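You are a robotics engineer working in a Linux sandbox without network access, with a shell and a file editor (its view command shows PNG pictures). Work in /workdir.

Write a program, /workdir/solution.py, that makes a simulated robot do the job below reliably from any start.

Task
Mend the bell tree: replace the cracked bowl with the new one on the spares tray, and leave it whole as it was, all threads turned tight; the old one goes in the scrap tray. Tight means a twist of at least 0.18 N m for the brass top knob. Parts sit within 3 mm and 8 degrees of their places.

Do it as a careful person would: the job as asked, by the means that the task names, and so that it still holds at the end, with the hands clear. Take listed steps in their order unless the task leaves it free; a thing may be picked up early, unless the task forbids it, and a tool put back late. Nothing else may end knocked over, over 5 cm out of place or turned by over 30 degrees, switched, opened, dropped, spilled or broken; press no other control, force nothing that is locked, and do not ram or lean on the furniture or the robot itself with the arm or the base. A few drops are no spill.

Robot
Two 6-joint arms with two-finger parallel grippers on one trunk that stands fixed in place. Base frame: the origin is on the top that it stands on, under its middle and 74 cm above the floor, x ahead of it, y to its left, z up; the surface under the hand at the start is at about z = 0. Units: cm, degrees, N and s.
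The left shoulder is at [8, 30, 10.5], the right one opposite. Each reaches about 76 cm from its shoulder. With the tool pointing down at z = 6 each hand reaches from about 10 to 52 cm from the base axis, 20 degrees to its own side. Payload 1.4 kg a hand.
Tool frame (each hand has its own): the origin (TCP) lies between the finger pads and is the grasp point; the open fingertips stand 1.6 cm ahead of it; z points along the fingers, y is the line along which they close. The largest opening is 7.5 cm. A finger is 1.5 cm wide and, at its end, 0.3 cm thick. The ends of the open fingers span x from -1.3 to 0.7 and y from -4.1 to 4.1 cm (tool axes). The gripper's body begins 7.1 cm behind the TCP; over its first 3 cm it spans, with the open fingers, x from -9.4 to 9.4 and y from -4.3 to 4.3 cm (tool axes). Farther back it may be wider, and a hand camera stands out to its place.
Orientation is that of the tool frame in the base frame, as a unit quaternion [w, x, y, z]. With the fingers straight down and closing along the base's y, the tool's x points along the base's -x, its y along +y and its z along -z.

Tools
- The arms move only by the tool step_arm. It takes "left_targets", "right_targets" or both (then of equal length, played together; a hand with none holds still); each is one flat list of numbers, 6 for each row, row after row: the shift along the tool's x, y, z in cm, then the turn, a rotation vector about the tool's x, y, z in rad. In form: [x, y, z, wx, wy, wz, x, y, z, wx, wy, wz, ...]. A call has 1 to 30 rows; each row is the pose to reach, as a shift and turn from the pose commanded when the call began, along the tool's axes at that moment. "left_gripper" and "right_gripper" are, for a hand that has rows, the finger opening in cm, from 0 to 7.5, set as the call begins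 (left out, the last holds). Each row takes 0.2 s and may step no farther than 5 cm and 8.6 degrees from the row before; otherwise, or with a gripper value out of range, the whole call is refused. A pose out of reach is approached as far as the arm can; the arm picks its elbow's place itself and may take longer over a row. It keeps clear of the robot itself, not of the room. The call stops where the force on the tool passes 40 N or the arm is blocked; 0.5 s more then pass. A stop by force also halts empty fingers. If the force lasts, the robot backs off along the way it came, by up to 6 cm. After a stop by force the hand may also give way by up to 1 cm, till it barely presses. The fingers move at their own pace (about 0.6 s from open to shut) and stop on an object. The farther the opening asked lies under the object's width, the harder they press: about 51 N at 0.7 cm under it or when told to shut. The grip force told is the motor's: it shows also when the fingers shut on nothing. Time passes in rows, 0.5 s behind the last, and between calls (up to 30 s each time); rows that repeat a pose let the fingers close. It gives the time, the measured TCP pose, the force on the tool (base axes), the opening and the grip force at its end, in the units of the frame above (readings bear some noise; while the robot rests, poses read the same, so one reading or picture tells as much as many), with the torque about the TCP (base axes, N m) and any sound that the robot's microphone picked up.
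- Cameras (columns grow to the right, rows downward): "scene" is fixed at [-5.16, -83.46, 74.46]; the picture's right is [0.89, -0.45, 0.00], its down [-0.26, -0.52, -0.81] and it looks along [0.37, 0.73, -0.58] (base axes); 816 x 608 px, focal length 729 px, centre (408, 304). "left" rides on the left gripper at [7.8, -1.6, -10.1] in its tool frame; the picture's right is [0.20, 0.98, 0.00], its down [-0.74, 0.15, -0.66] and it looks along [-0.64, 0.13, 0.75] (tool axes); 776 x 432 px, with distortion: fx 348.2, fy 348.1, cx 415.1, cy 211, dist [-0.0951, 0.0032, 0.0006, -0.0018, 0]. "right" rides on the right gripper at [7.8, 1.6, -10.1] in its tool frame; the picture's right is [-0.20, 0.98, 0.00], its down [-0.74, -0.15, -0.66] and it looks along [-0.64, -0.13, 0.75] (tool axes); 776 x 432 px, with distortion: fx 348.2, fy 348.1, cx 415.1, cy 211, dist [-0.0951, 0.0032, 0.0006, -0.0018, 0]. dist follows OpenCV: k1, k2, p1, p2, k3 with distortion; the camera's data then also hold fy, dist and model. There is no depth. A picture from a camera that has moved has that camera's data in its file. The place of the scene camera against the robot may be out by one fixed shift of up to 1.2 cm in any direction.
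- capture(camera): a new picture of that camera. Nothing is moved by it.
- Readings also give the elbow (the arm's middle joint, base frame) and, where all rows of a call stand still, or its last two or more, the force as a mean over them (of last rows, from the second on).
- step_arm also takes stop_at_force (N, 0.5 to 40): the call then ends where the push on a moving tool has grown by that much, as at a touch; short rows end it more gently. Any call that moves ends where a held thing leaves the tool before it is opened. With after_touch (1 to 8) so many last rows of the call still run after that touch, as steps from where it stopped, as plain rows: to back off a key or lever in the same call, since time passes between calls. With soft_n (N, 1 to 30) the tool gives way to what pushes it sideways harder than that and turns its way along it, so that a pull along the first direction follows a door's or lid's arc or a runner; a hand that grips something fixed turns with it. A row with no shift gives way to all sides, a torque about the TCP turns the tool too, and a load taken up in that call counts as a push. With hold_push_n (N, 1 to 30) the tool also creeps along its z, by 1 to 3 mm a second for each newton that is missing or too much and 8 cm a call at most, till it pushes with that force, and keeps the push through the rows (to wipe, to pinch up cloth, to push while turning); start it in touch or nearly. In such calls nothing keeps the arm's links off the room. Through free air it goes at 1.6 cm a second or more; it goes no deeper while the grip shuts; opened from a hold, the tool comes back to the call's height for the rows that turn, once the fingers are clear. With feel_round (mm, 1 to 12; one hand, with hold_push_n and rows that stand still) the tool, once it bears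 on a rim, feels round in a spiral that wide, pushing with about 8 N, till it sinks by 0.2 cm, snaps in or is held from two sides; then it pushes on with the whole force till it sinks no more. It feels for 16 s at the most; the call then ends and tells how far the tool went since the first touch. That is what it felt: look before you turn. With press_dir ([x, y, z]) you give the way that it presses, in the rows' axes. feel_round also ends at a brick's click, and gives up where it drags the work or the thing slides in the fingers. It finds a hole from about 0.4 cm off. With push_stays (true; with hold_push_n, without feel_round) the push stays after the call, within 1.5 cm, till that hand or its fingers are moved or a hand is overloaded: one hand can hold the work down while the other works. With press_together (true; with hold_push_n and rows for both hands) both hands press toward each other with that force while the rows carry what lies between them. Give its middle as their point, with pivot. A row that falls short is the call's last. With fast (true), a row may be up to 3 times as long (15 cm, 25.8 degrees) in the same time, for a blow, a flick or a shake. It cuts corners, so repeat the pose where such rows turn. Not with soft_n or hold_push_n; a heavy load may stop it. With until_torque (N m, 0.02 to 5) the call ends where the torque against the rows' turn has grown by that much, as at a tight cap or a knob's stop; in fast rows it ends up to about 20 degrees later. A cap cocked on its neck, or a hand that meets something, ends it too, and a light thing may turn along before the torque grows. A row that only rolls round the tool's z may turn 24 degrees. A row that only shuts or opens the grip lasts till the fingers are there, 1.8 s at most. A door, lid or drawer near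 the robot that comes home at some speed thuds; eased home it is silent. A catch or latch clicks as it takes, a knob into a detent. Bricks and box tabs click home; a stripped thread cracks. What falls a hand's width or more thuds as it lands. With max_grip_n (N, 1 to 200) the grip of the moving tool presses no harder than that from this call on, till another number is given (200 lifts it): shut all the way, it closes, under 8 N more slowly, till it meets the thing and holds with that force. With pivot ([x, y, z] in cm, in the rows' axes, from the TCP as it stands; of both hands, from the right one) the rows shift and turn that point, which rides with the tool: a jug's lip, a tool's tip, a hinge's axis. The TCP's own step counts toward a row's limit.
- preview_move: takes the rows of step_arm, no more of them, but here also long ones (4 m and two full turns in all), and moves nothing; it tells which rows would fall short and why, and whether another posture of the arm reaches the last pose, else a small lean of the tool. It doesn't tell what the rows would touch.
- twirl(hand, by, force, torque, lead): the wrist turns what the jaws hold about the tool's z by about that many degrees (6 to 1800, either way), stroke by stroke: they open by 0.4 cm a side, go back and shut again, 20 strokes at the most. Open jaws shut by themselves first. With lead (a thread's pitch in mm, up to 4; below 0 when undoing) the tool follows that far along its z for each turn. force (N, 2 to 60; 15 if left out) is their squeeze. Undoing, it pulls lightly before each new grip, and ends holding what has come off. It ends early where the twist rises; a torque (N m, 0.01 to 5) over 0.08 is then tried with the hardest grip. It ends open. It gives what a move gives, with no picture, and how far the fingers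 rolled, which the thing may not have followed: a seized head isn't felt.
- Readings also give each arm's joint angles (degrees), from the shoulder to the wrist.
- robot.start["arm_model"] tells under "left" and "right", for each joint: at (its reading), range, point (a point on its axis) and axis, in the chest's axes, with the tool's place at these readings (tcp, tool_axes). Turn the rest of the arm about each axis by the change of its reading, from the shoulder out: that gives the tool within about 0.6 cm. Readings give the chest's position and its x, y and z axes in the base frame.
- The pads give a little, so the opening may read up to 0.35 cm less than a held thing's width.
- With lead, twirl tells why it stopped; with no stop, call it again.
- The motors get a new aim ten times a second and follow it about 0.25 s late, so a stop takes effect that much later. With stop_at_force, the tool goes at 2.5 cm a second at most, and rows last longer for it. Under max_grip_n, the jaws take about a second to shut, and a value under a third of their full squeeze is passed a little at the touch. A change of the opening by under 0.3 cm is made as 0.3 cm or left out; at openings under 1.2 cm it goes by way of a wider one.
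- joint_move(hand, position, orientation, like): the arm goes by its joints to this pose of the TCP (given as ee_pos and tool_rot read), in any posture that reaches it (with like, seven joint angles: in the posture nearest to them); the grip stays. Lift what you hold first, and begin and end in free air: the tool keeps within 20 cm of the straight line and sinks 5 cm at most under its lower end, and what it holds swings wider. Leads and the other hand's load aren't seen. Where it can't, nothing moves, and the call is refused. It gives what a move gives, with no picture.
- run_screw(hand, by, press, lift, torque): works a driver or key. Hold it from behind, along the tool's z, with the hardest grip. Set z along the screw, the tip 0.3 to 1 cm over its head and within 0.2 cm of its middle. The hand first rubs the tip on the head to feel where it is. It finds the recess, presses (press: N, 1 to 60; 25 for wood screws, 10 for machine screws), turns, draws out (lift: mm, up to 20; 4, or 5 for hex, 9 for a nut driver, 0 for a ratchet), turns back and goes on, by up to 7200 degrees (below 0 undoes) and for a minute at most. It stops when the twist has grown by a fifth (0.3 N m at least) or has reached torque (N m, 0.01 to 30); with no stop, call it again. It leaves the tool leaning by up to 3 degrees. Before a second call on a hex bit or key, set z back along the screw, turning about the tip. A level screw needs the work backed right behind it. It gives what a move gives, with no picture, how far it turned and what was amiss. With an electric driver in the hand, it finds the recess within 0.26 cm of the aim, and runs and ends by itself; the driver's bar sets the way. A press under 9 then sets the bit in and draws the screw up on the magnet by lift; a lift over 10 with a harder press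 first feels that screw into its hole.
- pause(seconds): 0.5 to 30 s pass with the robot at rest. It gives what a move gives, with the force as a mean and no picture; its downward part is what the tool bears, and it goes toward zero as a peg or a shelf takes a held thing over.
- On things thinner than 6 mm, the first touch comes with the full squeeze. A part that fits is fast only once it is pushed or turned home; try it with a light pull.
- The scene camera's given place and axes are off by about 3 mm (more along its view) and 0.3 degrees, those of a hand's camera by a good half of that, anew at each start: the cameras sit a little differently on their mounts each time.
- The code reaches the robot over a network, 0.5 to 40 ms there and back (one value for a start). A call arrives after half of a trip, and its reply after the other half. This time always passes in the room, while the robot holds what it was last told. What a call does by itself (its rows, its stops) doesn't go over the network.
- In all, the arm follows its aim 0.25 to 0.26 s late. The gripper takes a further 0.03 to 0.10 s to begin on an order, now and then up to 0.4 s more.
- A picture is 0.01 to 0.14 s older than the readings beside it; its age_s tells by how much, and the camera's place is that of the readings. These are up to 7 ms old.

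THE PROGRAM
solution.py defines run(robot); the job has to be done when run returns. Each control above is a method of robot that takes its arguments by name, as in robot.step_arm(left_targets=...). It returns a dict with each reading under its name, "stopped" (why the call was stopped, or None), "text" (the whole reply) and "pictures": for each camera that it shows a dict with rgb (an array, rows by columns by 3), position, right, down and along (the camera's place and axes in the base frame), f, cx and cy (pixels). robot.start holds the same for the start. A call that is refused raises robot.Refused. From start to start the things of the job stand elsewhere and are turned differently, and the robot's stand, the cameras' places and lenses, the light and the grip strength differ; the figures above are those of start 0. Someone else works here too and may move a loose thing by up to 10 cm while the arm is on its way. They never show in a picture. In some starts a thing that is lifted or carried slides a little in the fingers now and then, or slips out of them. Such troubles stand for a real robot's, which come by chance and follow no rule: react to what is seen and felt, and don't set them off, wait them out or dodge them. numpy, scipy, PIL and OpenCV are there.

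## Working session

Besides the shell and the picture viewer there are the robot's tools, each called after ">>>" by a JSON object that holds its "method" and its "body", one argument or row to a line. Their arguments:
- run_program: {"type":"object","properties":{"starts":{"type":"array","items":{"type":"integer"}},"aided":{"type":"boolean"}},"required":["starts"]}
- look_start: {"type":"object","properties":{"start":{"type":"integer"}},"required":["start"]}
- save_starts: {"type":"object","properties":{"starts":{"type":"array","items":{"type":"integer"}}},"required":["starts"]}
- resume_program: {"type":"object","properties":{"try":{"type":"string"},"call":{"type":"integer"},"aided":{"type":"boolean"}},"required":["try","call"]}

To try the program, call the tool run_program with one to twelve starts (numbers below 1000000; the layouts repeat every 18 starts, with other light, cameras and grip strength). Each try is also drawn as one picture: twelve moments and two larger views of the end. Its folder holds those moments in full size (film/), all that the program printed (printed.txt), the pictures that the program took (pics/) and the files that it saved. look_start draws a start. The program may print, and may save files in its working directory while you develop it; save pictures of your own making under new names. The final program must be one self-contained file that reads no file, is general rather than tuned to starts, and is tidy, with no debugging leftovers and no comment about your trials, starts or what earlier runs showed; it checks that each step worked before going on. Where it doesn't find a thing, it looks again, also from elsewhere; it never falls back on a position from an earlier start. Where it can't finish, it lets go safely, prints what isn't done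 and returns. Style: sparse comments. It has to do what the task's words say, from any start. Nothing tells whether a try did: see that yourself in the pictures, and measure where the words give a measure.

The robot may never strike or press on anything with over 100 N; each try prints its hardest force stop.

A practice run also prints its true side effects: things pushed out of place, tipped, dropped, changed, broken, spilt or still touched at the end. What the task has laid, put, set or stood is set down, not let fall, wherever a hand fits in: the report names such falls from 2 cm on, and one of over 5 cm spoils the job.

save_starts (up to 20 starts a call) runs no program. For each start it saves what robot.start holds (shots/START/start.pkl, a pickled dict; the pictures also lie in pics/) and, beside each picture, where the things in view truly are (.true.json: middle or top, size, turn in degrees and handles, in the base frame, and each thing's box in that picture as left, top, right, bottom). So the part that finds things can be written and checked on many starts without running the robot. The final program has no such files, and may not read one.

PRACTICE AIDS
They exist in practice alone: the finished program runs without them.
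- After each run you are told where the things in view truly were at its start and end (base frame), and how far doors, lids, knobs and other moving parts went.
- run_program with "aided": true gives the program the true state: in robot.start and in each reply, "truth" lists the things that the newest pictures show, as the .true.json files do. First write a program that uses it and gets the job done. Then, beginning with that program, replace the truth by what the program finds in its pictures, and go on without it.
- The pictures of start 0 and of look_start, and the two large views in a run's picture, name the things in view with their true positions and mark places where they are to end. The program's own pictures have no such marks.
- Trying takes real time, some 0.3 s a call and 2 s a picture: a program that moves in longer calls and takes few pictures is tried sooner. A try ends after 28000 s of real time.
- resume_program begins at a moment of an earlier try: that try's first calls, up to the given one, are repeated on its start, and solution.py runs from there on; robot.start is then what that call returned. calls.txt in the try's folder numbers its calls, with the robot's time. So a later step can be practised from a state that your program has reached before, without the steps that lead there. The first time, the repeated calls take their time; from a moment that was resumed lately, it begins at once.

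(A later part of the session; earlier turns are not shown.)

```bash
cd /workdir/dev; cat src/3_vis.py
```

```text
class View:
    """A picture with its camera; hidden marks the pixels that show the gripper or what it holds."""

    def __init__(self, picture):
        self.rgb = picture['rgb']
        self.h, self.w = self.rgb.shape[:2]
        self.C = np.array(picture['position'], float)
        u, _, vt = np.linalg.svd(np.array([picture['right'], picture['down'], picture['along']], float))
        self.R = u @ vt
        self.f = np.array([picture['f'], picture.get('fy', picture['f'])], float)
        self.c = np.array([picture['cx'], picture['cy']], float)
        self.dist = np.array(picture.get('dist', np.zeros(5)), float)
        r, g, b = cv2.split(self.rgb.astype(np.float32))
        self.tone = cv2.merge([(r + g + b) / 3, r - g, (r + g) / 2 - b])
        self.hidden = np.zeros((self.h, self.w), np.uint8)
        self.tints, self.maps = {}, []

    def ideal(self, P):
        q = (np.asarray(P, float) - self.C) @ self.R.T
        return q[..., :2] / np.maximum(q[..., 2:], 0.5)

    def project(self, P):
        n = self.ideal(P)
        k1, k2, p1, p2, k3 = self.dist
        x, y = n[..., 0], n[..., 1]
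        r2 = np.minimum(x * x + y * y, 3.2)
        k = 1 + r2 * (k1 + r2 * (k2 + r2 * k3))
        d = np.stack([x * k + 2 * p1 * x * y + p2 * (r2 + 2 * x * x),
                      y * k + p1 * (r2 + 2 * y * y) + 2 * p2 * x * y], -1)
        return d * self.f + self.c

    def ray(self, uv):
        K = np.array([[self.f[0], 0, self.c[0]], [0, self.f[1], self.c[1]], [0, 0, 1]])
        n = cv2.undistortPointsIter(np.reshape(uv, (1, 1, 2)).astype(float), K, self.dist, None, None,
                                    (cv2.TERM_CRITERIA_COUNT, 30, 0))
        return unit(np.r_[n.ravel(), 1] @ self.R)

    def sees(self, uv):
        ok = ((uv > 3) & (uv < [self.w - 4, self.h - 4])).all(-1)
        ij = np.rint(uv[ok]).astype(int)
        ok[ok] = self.hidden[ij[:, 1], ij[:, 0]] == 0
        return ok

    def hide(self, P, margin=2):
        poly = [cv2.convexHull(np.rint(self.project((P[:, None] + P[None]).reshape(-1, 3) / 2)).astype(np.int32))]
        cv2.fillPoly(self.hidden, poly, 1)
        cv2.polylines(self.hidden, poly, True, 1, 2 * margin + 1)

    def hide_part(self, part, p, axis):
        for piece in part.shape:
            self.hide(surface(piece, p, axis, 12))

    def tint(self, name):
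        if not self.tints:
            r, g, b = cv2.split(np.log(cv2.GaussianBlur(self.rgb.astype(np.float32), (0, 0), 0.8) + 6))
            warm, yellow = r - g, g - b
            self.tints = dict(
                brass=ramp(yellow, 0.4, 0.7) * ramp(warm, 0.65, 0.45) * ramp(warm, -0.2, -0.05),
                red=ramp(warm, 0.45, 0.7) * ramp(warm - yellow, 0.05, 0.25),
                brown=ramp(warm, 0.28, 0.42) * ramp(warm - yellow, 0.02, 0.13) * ramp(warm - yellow, 0.6, 0.45),
                green=ramp(warm, -0.02, -0.12) * ramp(yellow, -0.02, 0.06),
                table=ramp(warm, -0.02, 0.02) * ramp(warm, 0.5, 0.4) * ramp(yellow, 0.04, 0.1)
                * ramp(yellow, 0.6, 0.5) * ramp(g, 3.6, 3.9))
            self.tints['tree'] = np.maximum(self.tints['brass'], 0.5 * np.maximum(self.tints['red'], self.tints['brown']))
        return self.tints[name]

    def tint_at(self, name, P):
        """How well the points match the colour, and which of them are in sight."""
        uv = self.project(P)
        seen = self.sees(uv)
        ij = np.rint(uv * seen[..., None]).astype(int)
        return self.tint(name)[ij[..., 1], ij[..., 0]] * seen, seen

    def edge_maps(self):
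        """Edge strength for each of eight directions."""
        if not self.maps:
            tone = cv2.GaussianBlur(self.tone, (0, 0), 1.0)
            gx, gy = cv2.Sobel(tone, -1, 1, 0) / 8, cv2.Sobel(tone, -1, 0, 1) / 8
            xx, xy, yy = (gx * gx).sum(2), (gx * gy).sum(2), (gy * gy).sum(2)
            floor = (1.5 + 0.03 * tone[..., 0]) ** 2
            for a in np.arange(8) * np.pi / 8:
                c, s = float(np.cos(a)), float(np.sin(a))
                e = ((c * c * xx + 2 * c * s * xy + s * s * yy) / (xx + yy + floor)) ** 2
                e = cv2.GaussianBlur(e, (0, 0), 1.0)
                self.maps.append((e - 0.6 * cv2.blur(e, (15, 15)) - 0.05) * (self.hidden == 0))
        return self.maps


def surface(piece, p, axis, count=90):
    a, b = across(axis)
    turns = np.linspace(0, 2 * np.pi, count, endpoint=False)
    ring = np.outer(np.cos(turns), a) + np.outer(np.sin(turns), b)
    return (p + piece[:, 0, None, None] * ring + piece[:, 1, None, None] * axis).reshape(-1, 3)


def outline(view, shape, p, axis, spacing=2.5, beyond=0):
    """The shape's visible contour: points in space and their outward normals in the picture."""
    eye = (view.C - p) @ axis
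    cover = np.zeros((view.h + 2 * beyond, view.w + 2 * beyond), np.uint8)
    points, normals = [np.zeros((0, 3))], [np.zeros((0, 2))]
    for piece in sorted(shape, key=lambda pc: max(pc[:, 1].min() - eye, eye - pc[:, 1].max())):
        P = surface(piece, p, axis)
        hull = cv2.convexHull((view.ideal(P) * 1000).astype(np.float32), returnPoints=False)[:, 0]
        P = P[np.r_[hull, hull[0]]]
        s = np.r_[0, np.cumsum(np.linalg.norm(np.diff(view.project(P), axis=0), axis=1))]
        if not 4 * spacing < s[-1] < 5000:
            continue
        Q = np.stack([np.interp(np.arange(0, s[-1], spacing), s, P[:, i]) for i in range(3)], 1)
        uv = view.project(Q)
        d = np.roll(uv, -1, 0) - np.roll(uv, 1, 0)
        n = np.c_[d[:, 1], -d[:, 0]] / (np.linalg.norm(d, axis=1, keepdims=True) + 1e-9)
        ij = np.rint(uv).astype(np.int32) + beyond
        ok = ((ij >= 0) & (ij < cover.shape[::-1])).all(1) if beyond else view.sees(uv)
        ok[ok] = cover[ij[ok, 1], ij[ok, 0]] == 0
        points.append(Q[ok])
        normals.append(n[ok])
        cv2.fillPoly(cover, [ij], 1)
        cv2.polylines(cover, [ij], True, 1, 2)
    return np.vstack(points), np.vstack(normals)


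def edges_along(view, uv, n, reach):
    """Offsets and strengths of the colour steps along each normal."""
    s = np.arange(-reach - 1, reach + 1.01, 0.5)
    aside = np.array([-1, 0, 1.0])[:, None] * np.c_[-n[:, 1], n[:, 0]][:, None, None]
    at = uv[:, None, None] + s[:, None, None] * n[:, None, None] + aside
    line = cv2.remap(view.tone, at.reshape(len(uv), -1, 2).astype(np.float32), None, cv2.INTER_CUBIC,
                     borderMode=cv2.BORDER_REPLICATE).reshape(len(uv), len(s), 3, 3).mean(2)
    g = np.linalg.norm(line[:, 2:] - line[:, :-2], axis=2)
    lo, mid, hi = g[:, :-2], g[:, 1:-1], g[:, 2:]
    peak = (mid >= lo) & (mid > hi)
    offset = s[2:-2] + 0.25 * (lo - hi) / np.minimum(lo - 2 * mid + hi, -1e-6) * peak
    floor = 2.5 + 0.05 * line[:, 2:-2, 0]
    return offset, peak * mid ** 2 / (mid ** 2 + floor ** 2) * np.minimum(mid / floor, 4) ** 0.5 / 2


def refine(view, shape, p, axis, spread=1.0, sway=0.1, widths=(3, 2, 1.2, 0.8, 0.6)):
    """Fits the shape's foot p and axis to the picture's edges; score is the share of its contour found."""
    p0, axis0 = p, axis
    a, b = across(axis0)
    prior = np.diag(1 / np.array([spread] * 3 + [sway] * 2) ** 2)
    for width in widths:
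        Q, n = outline(view, shape, p, axis)
        if len(Q) < 10:
            return SimpleNamespace(p=p0, axis=axis0, score=0.0, support=-99.0, cov=np.linalg.inv(prior), inside=p0[None])
        uv = view.project(Q)
        offset, strength = edges_along(view, uv, n, np.ceil(2.5 * width + 1))
        moves = list(np.eye(3)) + [np.cross(a, Q - p), np.cross(b, Q - p)]
        J = np.stack([((view.project(Q + 1e-3 * m) - uv) * n).sum(1) / 1e-3 for m in moves], 1)
        lean = np.cross(axis0, axis)
        away, x = np.r_[p - p0, lean @ a, lean @ b], np.zeros(5)
        for _ in range(5):
            like = strength * np.exp(-0.5 * ((offset - (J @ x)[:, None]) / width) ** 2)
            found = like.sum(1) / (like.sum(1) + 0.15)
            aim = (like ** 2 * offset).sum(1) / ((like ** 2).sum(1) + 1e-12)
            w = found / width ** 2 / 2
            H = J.T @ (J * w[:, None]) + prior
            x = np.linalg.solve(H, J.T @ (w * aim) - prior @ away)
        p, axis = p + x[:3], unit(rot(x[3] * a + x[4] * b) @ axis)
    return SimpleNamespace(p=p, axis=axis, score=found.mean(), support=(found - 0.3).sum(), cov=np.linalg.inv(H),
                           inside=Q - 0.3 * n @ view.R[:2])


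def search(view, shape, p, axis, tint, reach, depths, rolls=(0,), keep=3):
    """Slides the shape's contour over the picture, up to reach from p, and gives the likeliest poses."""
    sight = unit(p - view.C)
    m = int(np.clip(reach * view.f[0] / norm(p - view.C), 6, 160))

    def pad(image):
        return cv2.copyMakeBorder(image.astype(np.float32), *[2 * m] * 4, cv2.BORDER_CONSTANT)

    maps, paint = [pad(e) for e in view.edge_maps()], pad(0.3 * (view.tint(tint) - 0.4) * (view.hidden == 0))
    found = []
    for depth in depths:
        for roll in rolls:
            p1, axis1 = p + depth * sight, rot(roll * sight) @ axis
            Q, n = outline(view, shape, p1, axis1, 4, m - 4)
            if len(Q) < 6:
                continue
            uv = view.project(Q)
            bins = np.rint(np.arctan2(n[:, 1], n[:, 0]) * 8 / np.pi).astype(int) % 8
            score = np.zeros((2 * m + 1, 2 * m + 1), np.float32)
            for (u, v), (ui, vi), k in zip(np.rint(uv).astype(int) + m, np.rint(uv - 3 * n).astype(int) + m, bins):
                score += maps[k][v:v + 2 * m + 1, u:u + 2 * m + 1]
                score += paint[vi:vi + 2 * m + 1, ui:ui + 2 * m + 1]
            mid = Q.mean(0)
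            for _ in range(keep):
                _, top, _, at = cv2.minMaxLoc(score)
                shift = view.ray(view.project(mid) + at - m) * norm(mid - view.C) + view.C - mid
                found.append((top / len(Q), np.array(at), p1 + shift, axis1))
                cv2.circle(score, at, 6, -999, -1)
    best = []
    for f in sorted(found, key=lambda f: -f[0]):
        if len(best) < keep and all(np.abs(f[1] - g[1]).max() > 4 for g in best):
            best.append(f)
    return [f[2:] for f in best]


def locate(view, shape, p, tint, reach, axis=UP, depths=(0,), rolls=(0,), sway=0.1):
    """The best fit of the shape near p; hue is the share of it that has the right colour."""
    fits = []
    for pose in search(view, shape, p, axis, tint, reach, depths, rolls) or [(p, axis)]:
        fit = refine(view, shape, *pose, sway=sway)
        fit.hue = view.tint_at(tint, fit.inside)[0].mean()
        fits.append(fit)
    return max(fits, key=lambda f: f.support * (0.3 + f.hue))


def blobs(view, tint, z):
    """Patches of the colour, taken to lie at height z: place and area in cm2."""
    mask = cv2.morphologyEx(np.uint8((view.tint(tint) > 0.5) & (view.hidden == 0)), cv2.MORPH_CLOSE, np.ones((3, 3)))
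    _, _, stats, middles = cv2.connectedComponentsWithStats(mask)
    found = []
    for pixels, uv in zip(stats[1:, 4], middles[1:]):
        ray = view.ray(uv)
        if pixels >= 12 and ray[2] < -0.15:
            distance = (z - view.C[2]) / ray[2]
            found.append((view.C + distance * ray, pixels * (distance / view.f[0]) ** 2 * (ray @ view.R[2]) ** 3))
    return found


def spot_tree(view, stack):
    """Where the tree stands according to one picture from afar, or None."""
    places = grid(np.arange(10, 40), np.arange(-22, 28))
    column = np.array([(x, y, z) for z in np.arange(4.5, stack[-1].seat + 1, 1.25) for x, y in ((1, 0), (-1, 0), (0, 1), (0, -1))])
    votes = view.tint_at('brass', places[:, None] + column)[0].mean(1)
    shape, fits = tree_shape(stack, 12), []
    while len(fits) < 3 and votes.max() > 0.1:
        place = places[votes.argmax()]
        votes[np.linalg.norm(places - place, axis=1) < 6] = 0
        depths = np.arange(-10, 11, 2) if norm(place - view.C) < 65 else (0,)
        fits.append(locate(view, shape, place + 12 * UP, 'brass', 4, depths=depths, sway=0.04))
    fits = [f for f in fits if f.score > 0.5 and f.hue > 0.2 and abs(f.p[2] - 12) < 6]
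    return max(fits, key=lambda f: f.support * f.hue).p * FLAT if fits else None


def fit_tray(views, tray, guess, reach):
    """The square tray that best covers its colour in these views: middle, yaw, and the share of it seen."""
    span = np.linspace(-tray.half, tray.half, 3)
    rim = grid(span, span, tray.high)
    terms = []
    for view in views:
        gain = ((view.tint(tray.tint) - 0.5 + 0.5 * view.tint('brass')) * (view.hidden == 0))[::2, ::2]
        # The walls may bear a label, so a wrong colour counts only within the rim.
        terms += [(view, np.vstack([rim, grid(span, span, tray.low)]), np.maximum(gain, 0)), (view, rim, np.minimum(gain, 0))]

    def cover(x):
        total = 0
        for view, corners, gain in terms:
            uv, mask = view.project(corners @ spin(x[2]).T + x * FLAT), np.zeros(gain.shape, np.uint8)
            cv2.fillConvexPoly(mask, cv2.convexHull(np.rint(uv * 8).astype(np.int32)), 1, shift=4)
            total += cv2.mean(gain, mask)[0] * cv2.countNonZero(mask) * (2 * norm(guess - view.C) / view.f[0]) ** 2
        return total

    span = np.linspace(-reach, reach, 5)
    x = max((np.array([guess[0] + i, guess[1] + j, yaw]) for i in span for j in span for yaw in range(0, 90, 15)), key=cover)
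    for step in (1, 1, 1, 0.5, 0.5, 0.25, 0.25, 0.1):
        x = max((x + step * np.array([i, j, 8 * k]) for i in (0, -1, 1) for j in (0, -1, 1) for k in (0, -1, 1)), key=cover)
    return SimpleNamespace(p=x * FLAT, yaw=x[2], score=cover(x) / (2 * tray.half ** 2))


def spot_tray(views, tray):
    patches = [b for view in views for b in blobs(view, tray.tint, tray.high)
               if 8 < b[0][0] < 48 and abs(b[0][1]) < 55 and 12 < b[1] < 260]
    if not patches:
        return None
    fit = fit_tray(views, tray, max(patches, key=lambda b: b[1])[0] * FLAT, 4)
    return fit if fit.score > 0.15 else None


FINGER_EDGE = np.array([(0.76, 1.83, -4), (0.68, 0.7, -1), (0.67, 0.28, 1.54), (0.67, 0, 1.54), (-0.49, 0, 1.59),
                        (-2.17, 0, -0.5), (-3.92, 0.05, -3)])
KNUCKLE = [(0.68, 0.7, -1), (0.68, 0, -1), (-2.5, 0, -1), (-2.5, 0.7, -1)]
FINGER_BODY = [np.array(KNUCKLE + [(0.67, 0.28, 1.54), (0.67, 0, 1.54), (-0.49, 0, 1.59), (-0.49, 0.28, 1.59)]),
               np.array(KNUCKLE + [(0.9, 3.0, -6.9), (0.9, 0, -6.9), (-7, 0, -7.2), (-7, 3.0, -7.2)])]
PALM = np.array([(x, y, z) for x in (-9, -0.6) for y in (-6.8, 6.8) for z in (-6.6, -8.5)])


def hide_fingers(view, p, R, gap, sides=(-1, 1)):
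    for body in [(piece + [0, gap / 2, 0]) * [1, side, 1] for piece in FINGER_BODY for side in sides] + [PALM]:
        view.hide(p + body @ R.T)


def finger_shift(view, p, R, gap):
    """How far the fingers appear from where the camera's data put them, in tool axes."""
    P, T = [], []
    for side in (-1, 1):
        V = (FINGER_EDGE + [0, gap / 2, 0]) * [1, side, 1]
        for i, count in enumerate((10, 12, 4, 8, 10, 10)):
            P += list(np.linspace(V[i], V[i + 1], count + 2)[1:-1])
            T += [V[i + 1] - V[i]] * count
    P, T, x = np.array(P), np.array(T), np.zeros(3)
    for width in (8, 6, 4, 3, 2, 1.5, 1, 1):
        Q = p + (P + x) @ R.T
        uv = view.project(Q)
        d = view.project(Q + 1e-3 * T @ R.T) - uv
        n = np.c_[d[:, 1], -d[:, 0]] / np.linalg.norm(d, axis=1, keepdims=True)
        offset, strength = edges_along(view, uv, n, np.ceil(2.5 * width))
        like = strength ** 2 * np.exp(-0.5 * (offset / width) ** 2)
        aim, w = offset[np.arange(len(P)), like.argmax(1)], like.max(1) / (like.max(1) + 0.1) / width ** 2
        J = np.stack([((view.project(Q + 1e-3 * e) - uv) * n).sum(1) / 1e-3 for e in R.T], 1)
        x += np.linalg.solve(J.T @ (J * w[:, None]) + 100 * np.eye(3), J.T @ (w * aim) - 100 * x)
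    return x
```

```bash
cd /workdir/dev; cat src/4_hand.py z_dev.py
```

```text
JOINTS = [0, 1, 3, 4, 5, 6]
LEAN = 32
OVER_TREE = 24.5
CAMERA = np.array([8.5, 0, -10])
HULL = np.vstack([PALM, CAMERA, [(0, -4, 0), (0, 4, 0), (4, 0, -11), (-9, 0, -17)]])


class Hand:
    """One arm. Its poses p, R allow for the joints' offsets; foot is where it sees the tree stand."""

    def __init__(self, robot, side):
        self.robot, self.side = robot, side
        model, chest = robot.start['arm_model'][side], np.array(robot.start['chest position'])
        self.zero = np.radians(model['at'])[JOINTS]
        self.limits = np.radians(model['range'])[JOINTS] + [0.02, -0.02]
        self.points = np.array(model['point'])[JOINTS] + chest
        self.axes = np.array([unit(model['axis'][i]) for i in JOINTS])
        self.tool = np.array(model['tcp']) + chest, rot(rotvec(np.array(model['tool_axes']).T))
        self.shoulder = self.points[0] * FLAT
        self.offsets, self.foot, self.part, self.load = np.zeros(6), None, None, None
        self.read(robot.start)
        self.resync()
        self.mount = finger_shift(View(robot.start['pictures'][side]), self.p, self.R, self.gap)

    def chain(self, q):
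        R, t, points, axes = np.eye(3), np.zeros(3), [], []
        for point, axis, turn in zip(self.points, self.axes, rot(self.axes * (q - self.zero)[:, None])):
            points.append(R @ point + t)
            axes.append(R @ axis)
            R, t = R @ turn, t + R @ (point - turn @ point)
        return R @ self.tool[0] + t, R @ self.tool[1], np.array(points), np.array(axes)

    def solve(self, p, R, q=None):
        if q is None:
            q = np.radians([self.bearing(p) * self.axes[0, 2], 0, 100, 55, 90, 0])
        for _ in range(40):
            here, turned, points, axes = self.chain(q + self.offsets)
            miss = np.r_[p - here, 20 * rotvec(R @ turned.T)]
            if norm(miss) < 2e-3:
                return q
            J = np.vstack([np.cross(axes, here - points).T, 20 * axes.T])
            step = np.linalg.solve(J.T @ J + 0.5 * np.eye(6), J.T @ miss)
            q = np.clip(q + step * min(1, 0.4 / np.abs(step).max()), *self.limits.T)
        return None

    def bearing(self, p):
        return course(p - self.shoulder)

    def read(self, reply):
        def get(name):
            return np.array(reply['%s_%s' % (self.side, name)], float)

        self.told = get('ee_pos'), Rotation.from_quat(np.roll(get('tool_rot'), -1)).as_matrix()
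        self.q = np.radians(get('joint angles'))[JOINTS]
        self.gap, self.squeeze, self.torque = float(get('finger_gap')), float(get('finger_force')), get('torque')
        self.p, self.R = self.corrected(*self.told)

    def resync(self):
        self.sent, self.astray = self.told, True
        self.aim, self.trim = (self.p, self.R), np.zeros(3)

    def corrected(self, p, R):
        p0, R0 = self.chain(self.q)[:2]
        p1, R1 = self.chain(self.q + self.offsets)[:2]
        return p1 + R1 @ R0.T @ (p - p0), R1 @ R0.T @ R

    def set_offsets(self, offsets):
        self.offsets = offsets
        self.p, self.R = self.corrected(*self.told)
        self.aim, self.trim = self.corrected(*self.sent), np.zeros(3)

    def look(self):
        view = View(self.robot.capture(camera=self.side)['pictures'][self.side])
        view.C, R = self.corrected(view.C - self.told[1] @ self.mount, view.R.T)
        view.R = R.T
        hide_fingers(view, self.p, self.R, self.gap)
        DEV.shot(self, view)  #DEV
        return view

    def between(self, start, end, count):
        """Poses on the way from start to end, swinging round the shoulder."""
        b0, b1 = self.bearing(start[0]), self.bearing(end[0])
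        p0, p1 = spin(-b0) @ (start[0] - self.shoulder), spin(-b1) @ (end[0] - self.shoulder)
        R0 = spin(-b0) @ start[1]
        turn = rotvec(spin(-b1) @ end[1] @ R0.T)
        swings = [(k, spin(b0 + k * (b1 - b0))) for k in np.arange(1, count + 1) / count]
        return [(self.shoulder + S @ (p0 + k * (p1 - p0)), S @ rot(k * turn) @ R0) for k, S in swings]

    def plan(self, stops, pace, swing):
        q, rows = self.q, []
        for start, end in zip([self.aim] + stops, stops):
            way = [start] + self.between(start, end, 4)
            need = 4 * max(max(norm(b[0] - a[0]) / pace, np.degrees(norm(rotvec(b[1] @ a[1].T))) / swing)
                           for a, b in zip(way, way[1:]))
            for p, R in self.between(start, end, int(need) + 1):
                q = self.solve(p + self.trim, R, q)
                if q is None:
                    return None
                rows.append(self.chain(q)[:2])
        return rows

    def targets(self, rows):
        p0, R0 = self.sent
        return {self.side + '_targets': np.ravel([np.r_[R0.T @ (p - p0), rotvec(R0.T @ R)] for p, R in rows]).tolist()}

    def follow(self, stops, pace=4.0, swing=8.0, grip=None, wait=0, **options):
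        """Runs through the poses; False if the move was cut short."""
        rows = self.plan(stops, pace, swing)
        if rows is None:
            raise Trouble('the %s hand cannot get to %s' % (self.side, np.round(stops[-1][0], 1)))
        rows += rows[-1:] * wait
        if swing > 8:
            options['fast'] = True
        if grip is not None:
            options[self.side + '_gripper'] = float(np.clip(grip, 0, 7.5))
        if grip:
            self.part = None
        for i in range(0, len(rows), 30):
            reply = self.robot.step_arm(**self.targets(rows[i:i + 30]), **options)
            self.read(reply)
            self.sent = rows[i:i + 30][-1]
            DEV.moved(self, stops[-1], reply)  #DEV
            if reply['stopped'] or 'out of reach' in reply['text']:
                self.resync()
                return False
        self.aim = stops[-1]
        return True

    def move(self, p, R=None, **options):
        return self.follow([(p, self.aim[1] if R is None else R)], **options)

    def shift(self, by, **options):
        return self.move(self.aim[0] + by, **options)

    def fingers(self, gap, wait=1, **options):
        return self.follow([self.aim], grip=gap, wait=wait, **options)

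    def settle(self, p, R=None, within=0.12, tries=3, **options):
        """Moves, then trims away what the joints' friction left over."""
        ok = self.move(p, R, **options)
        for _ in range(tries):
            if not ok or norm(p - self.p) < within:
                break
            self.trim = np.clip(self.trim + 0.8 * (p - self.p), -0.6, 0.6)
            ok = self.move(p)
        return ok

    def anchor(self):
        """After a stop the commanded pose is known only roughly; an absolute move in free air sets it anew."""
        p, R = self.told
        try:
            self.read(self.robot.joint_move(hand=self.side, position=p.tolist(),
                                            orientation=np.roll(Rotation.from_matrix(R).as_quat(), 1).tolist(),
                                            like=np.insert(np.degrees(self.q), 2, 0).tolist()))
        except self.robot.Refused:
            return
        self.sent, self.astray = (p, R), False
        self.set_offsets(self.offsets)

    def headroom(self, p):
        """The height at which the hand and its camera pass safely there."""
        if self.foot is None:
            return OVER_TREE + 2
        near = min(norm((p - back * heading(self.bearing(p)) - self.foot) * FLAT) for back in (0, 6, 12))
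        return float(np.clip(OVER_TREE - 0.9 * (near - 11), 8, OVER_TREE))

    def clear(self, p, R):
        P = p + HULL @ R.T
        return p[2] > ROD_TOP + 3 or np.all((P[:, 2] > OVER_TREE) | (np.linalg.norm((P - self.foot) * FLAT, axis=1) > 7))

    def eased(self, p, R):
        """The pose, with the hand turned to point outwards as far as the wrist or the tree demand."""
        turn = rotvec(attitude(self.bearing(p), 42) @ R.T)
        for k in np.linspace(0, 1, 9):
            A = rot(k * turn) @ R
            if self.solve(p + 1.5 * UP, A) is not None and (self.foot is None or self.clear(p, A)):
                break
        return p, A

    def route(self, p, R):
        if norm((p - self.aim[0]) * FLAT) < 2:
            return [(p, R)]
        way = [self.aim] + self.between(self.aim, (p, R), int(norm(p - self.aim[0]) / 7) + 1)
        way = [(np.r_[at[:2], max(at[2], self.headroom(at))], turned) for at, turned in way]
        rise = [(np.r_[self.aim[0][:2], z], self.aim[1]) for z in np.arange(self.aim[0][2] + 3.5, way[0][0][2] - 1, 3.5)]
        fall = [(np.r_[p[:2], z], R) for z in np.arange(p[2] + 3.5, way[-1][0][2] - 1, 3.5)[::-1]]
        stops = [self.eased(*pose) for pose in rise + way + fall if min(norm(pose[0] - self.aim[0]), norm(pose[0] - p)) > 0.5]
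        return stops + [(p, R)]

    def travel(self, p, R, **options):
        for _ in range(3):
            if self.astray and self.p[2] > self.headroom(self.p) - 1:
                self.anchor()
            self.trim = np.zeros(3)
            if self.follow(self.route(p, R), **options):
                return
        raise Trouble('the %s hand is held up on its way' % self.side)

    def fits(self, p, R):
        """Whether the arm can take the pose, clear of the tree and of the robot."""
        camera = (p + R @ CAMERA) * FLAT
        if (p[2] < ROD_TOP and not self.clear(p, R)) or (p[2] < 16 and norm(camera - self.shoulder) < 12):
            return False
        q = self.solve(p, R)
        if q is None or self.solve(p + UP, R, q) is None:
            return False
        way = [self.solve(*pose) for pose in self.route(p, R)[:-1]] + [q]
        rows = [self.chain(q)[:2] for q in way if q is not None]
        return 'short' not in self.robot.preview_move(**self.targets(rows[-30:]))['text']

    def look_at(self, point):
        """A picture of the table around the point, or None if the hand cannot get there."""
        for turn in (0, 35, -35, 70, -70):
            yaw = self.bearing(point) + turn
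            p, R = point * FLAT + 15 * UP - 3.5 * heading(yaw), attitude(yaw, 0)
            if self.fits(p, R):
                self.travel(p, R)
                return self.look()
        return None

    def carry(self, part, foot, axis):
        self.part, self.load = part, (self.R.T @ (foot - self.p), self.R.T @ axis)

    def loaded(self):
        """Foot and axis of the held part."""
        return self.p + self.R @ self.load[0], self.R @ self.load[1]

    def bore(self):
        foot, axis = self.loaded()
        return foot + self.part.hole * axis

    def holds(self, part):
        return -0.36 < self.gap - part.width < 0.12 and self.squeeze > 8


import pickle, time, os, copy, traceback
np.set_printoptions(precision=2, suppress=True, linewidth=200, legacy='1.25')
class Dev:
    def __init__(self):
        self.budget = 150; self.shots = []; self.f = None; self.truth = []; self.tag = ''; self.calls = 0; self.t = 0; self.t0 = time.time()
    def wrap(self, robot):
        dev = self
        class W:
            def __getattr__(s, name):
                f = getattr(robot, name)
                if name in ('start', 'Refused'): return f
                def g(**k):
                    dev.calls += 1
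                    try: r = f(**k)
                    except robot.Refused as e:
                        dev.log('REFUSED', name, e); raise
                    if r.get('truth'): dev.truth = [t for t in r['truth'] if 'centre' in t and 'size' in t]
                    if dev.t == 0: dev.t_step = r.get('time_s', 0)
                    dev.t = r.get('time_s', dev.t)
                    if dev.t - dev.t_step > dev.budget * (2.6 if 'knob' in dev.tag else 1) or os.path.exists('/workdir/dev/STOP'): raise SystemError('budget ' + dev.tag)
                    if name == 'preview_move': dev.log('    preview', r['text'][:300].replace('\n', ' | '))
                    return r
                return g
            def __reduce__(s): return (int, ())
        return W()
    def log(self, *a):
        if self.f is None: self.f = open('log.txt', 'a')
        a = [round(float(x), 2) if isinstance(x, (float, np.floating)) else x for x in a]
        print('[%d %.0f %ds]' % (self.calls, self.t, time.time() - self.t0), *a, file=self.f, flush=True)
    def shot(self, hand, view):
        n = len(self.shots); view.n = n
        self.shots.append(dict(n=n, tag=self.tag, side=hand.side if hand else 'scene', C=view.C, R=view.R, f=view.f, c=view.c, dist=view.dist, truth=self.truth, call=self.calls,
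                               **(dict(p=hand.p, Rt=hand.R, gap=hand.gap, q=hand.q, foot=hand.foot) if hand else {})))
        self.log('  shot', n, hand.side if hand else 'scene', self.tag); self.dump()
    def moved(self, h, aim, reply):
        extra = [l for l in reply['text'].split('\n') if not l.startswith(('time_s', 'left_', 'right_', 'chest', 'left joints allow', 'right joints allow'))]
        self.log('    mv', h.side[0], aim[0], 'err', h.p - aim[0], np.degrees(rotvec(h.R @ aim[1].T)).round(1), 'F', np.array(reply[h.side + '_contact_force']), 'Tz', h.torque[2], 'gap', h.gap, h.squeeze, *extra)
    def fit(self, what, f):
        self.log('  fit', what, f.p, np.degrees(f.axis[:2]).round(1), 'score', f.score, 'hue', getattr(f, 'hue', -1), 'sup', f.support)
    def true(self, *names):
        return [(t['name'][:7], t['size'][1], t['centre'], t['yaw'], t['tilt']) for t in self.truth if any(n in t['name'] for n in names) and not (t['name'] == 'bowl' and t['size'][1] > 5)]
    def step(self, tag, job=None):
        self.tag = tag; self.log('==', tag, self.true('stand', 'knob', 'bowl', 'spacer', 'collar', 'tray'))
        self.t_step = self.t
        if job is not None:
            self.module(); pickle.dump(job, open('ck%d.pkl' % self.calls, 'wb'))
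    def module(self):
        import sys, types
        if __name__ not in sys.modules:
            m = types.ModuleType(__name__); m.__dict__.update(globals()); sys.modules[__name__] = m
    def resume(self, robot):
        if robot.start.get('time_s', 1) == 0: return None
        self.module(); job = pickle.load(open(open('/workdir/dev/RESUME').read().strip(), 'rb'))
        job.robot = job.left.robot = job.right.robot = robot
        self.t_step = 1e9
        return job
    def dump(self):
        pickle.dump(self.shots, open('shots.pkl', 'wb'))
DEV = Dev()
```

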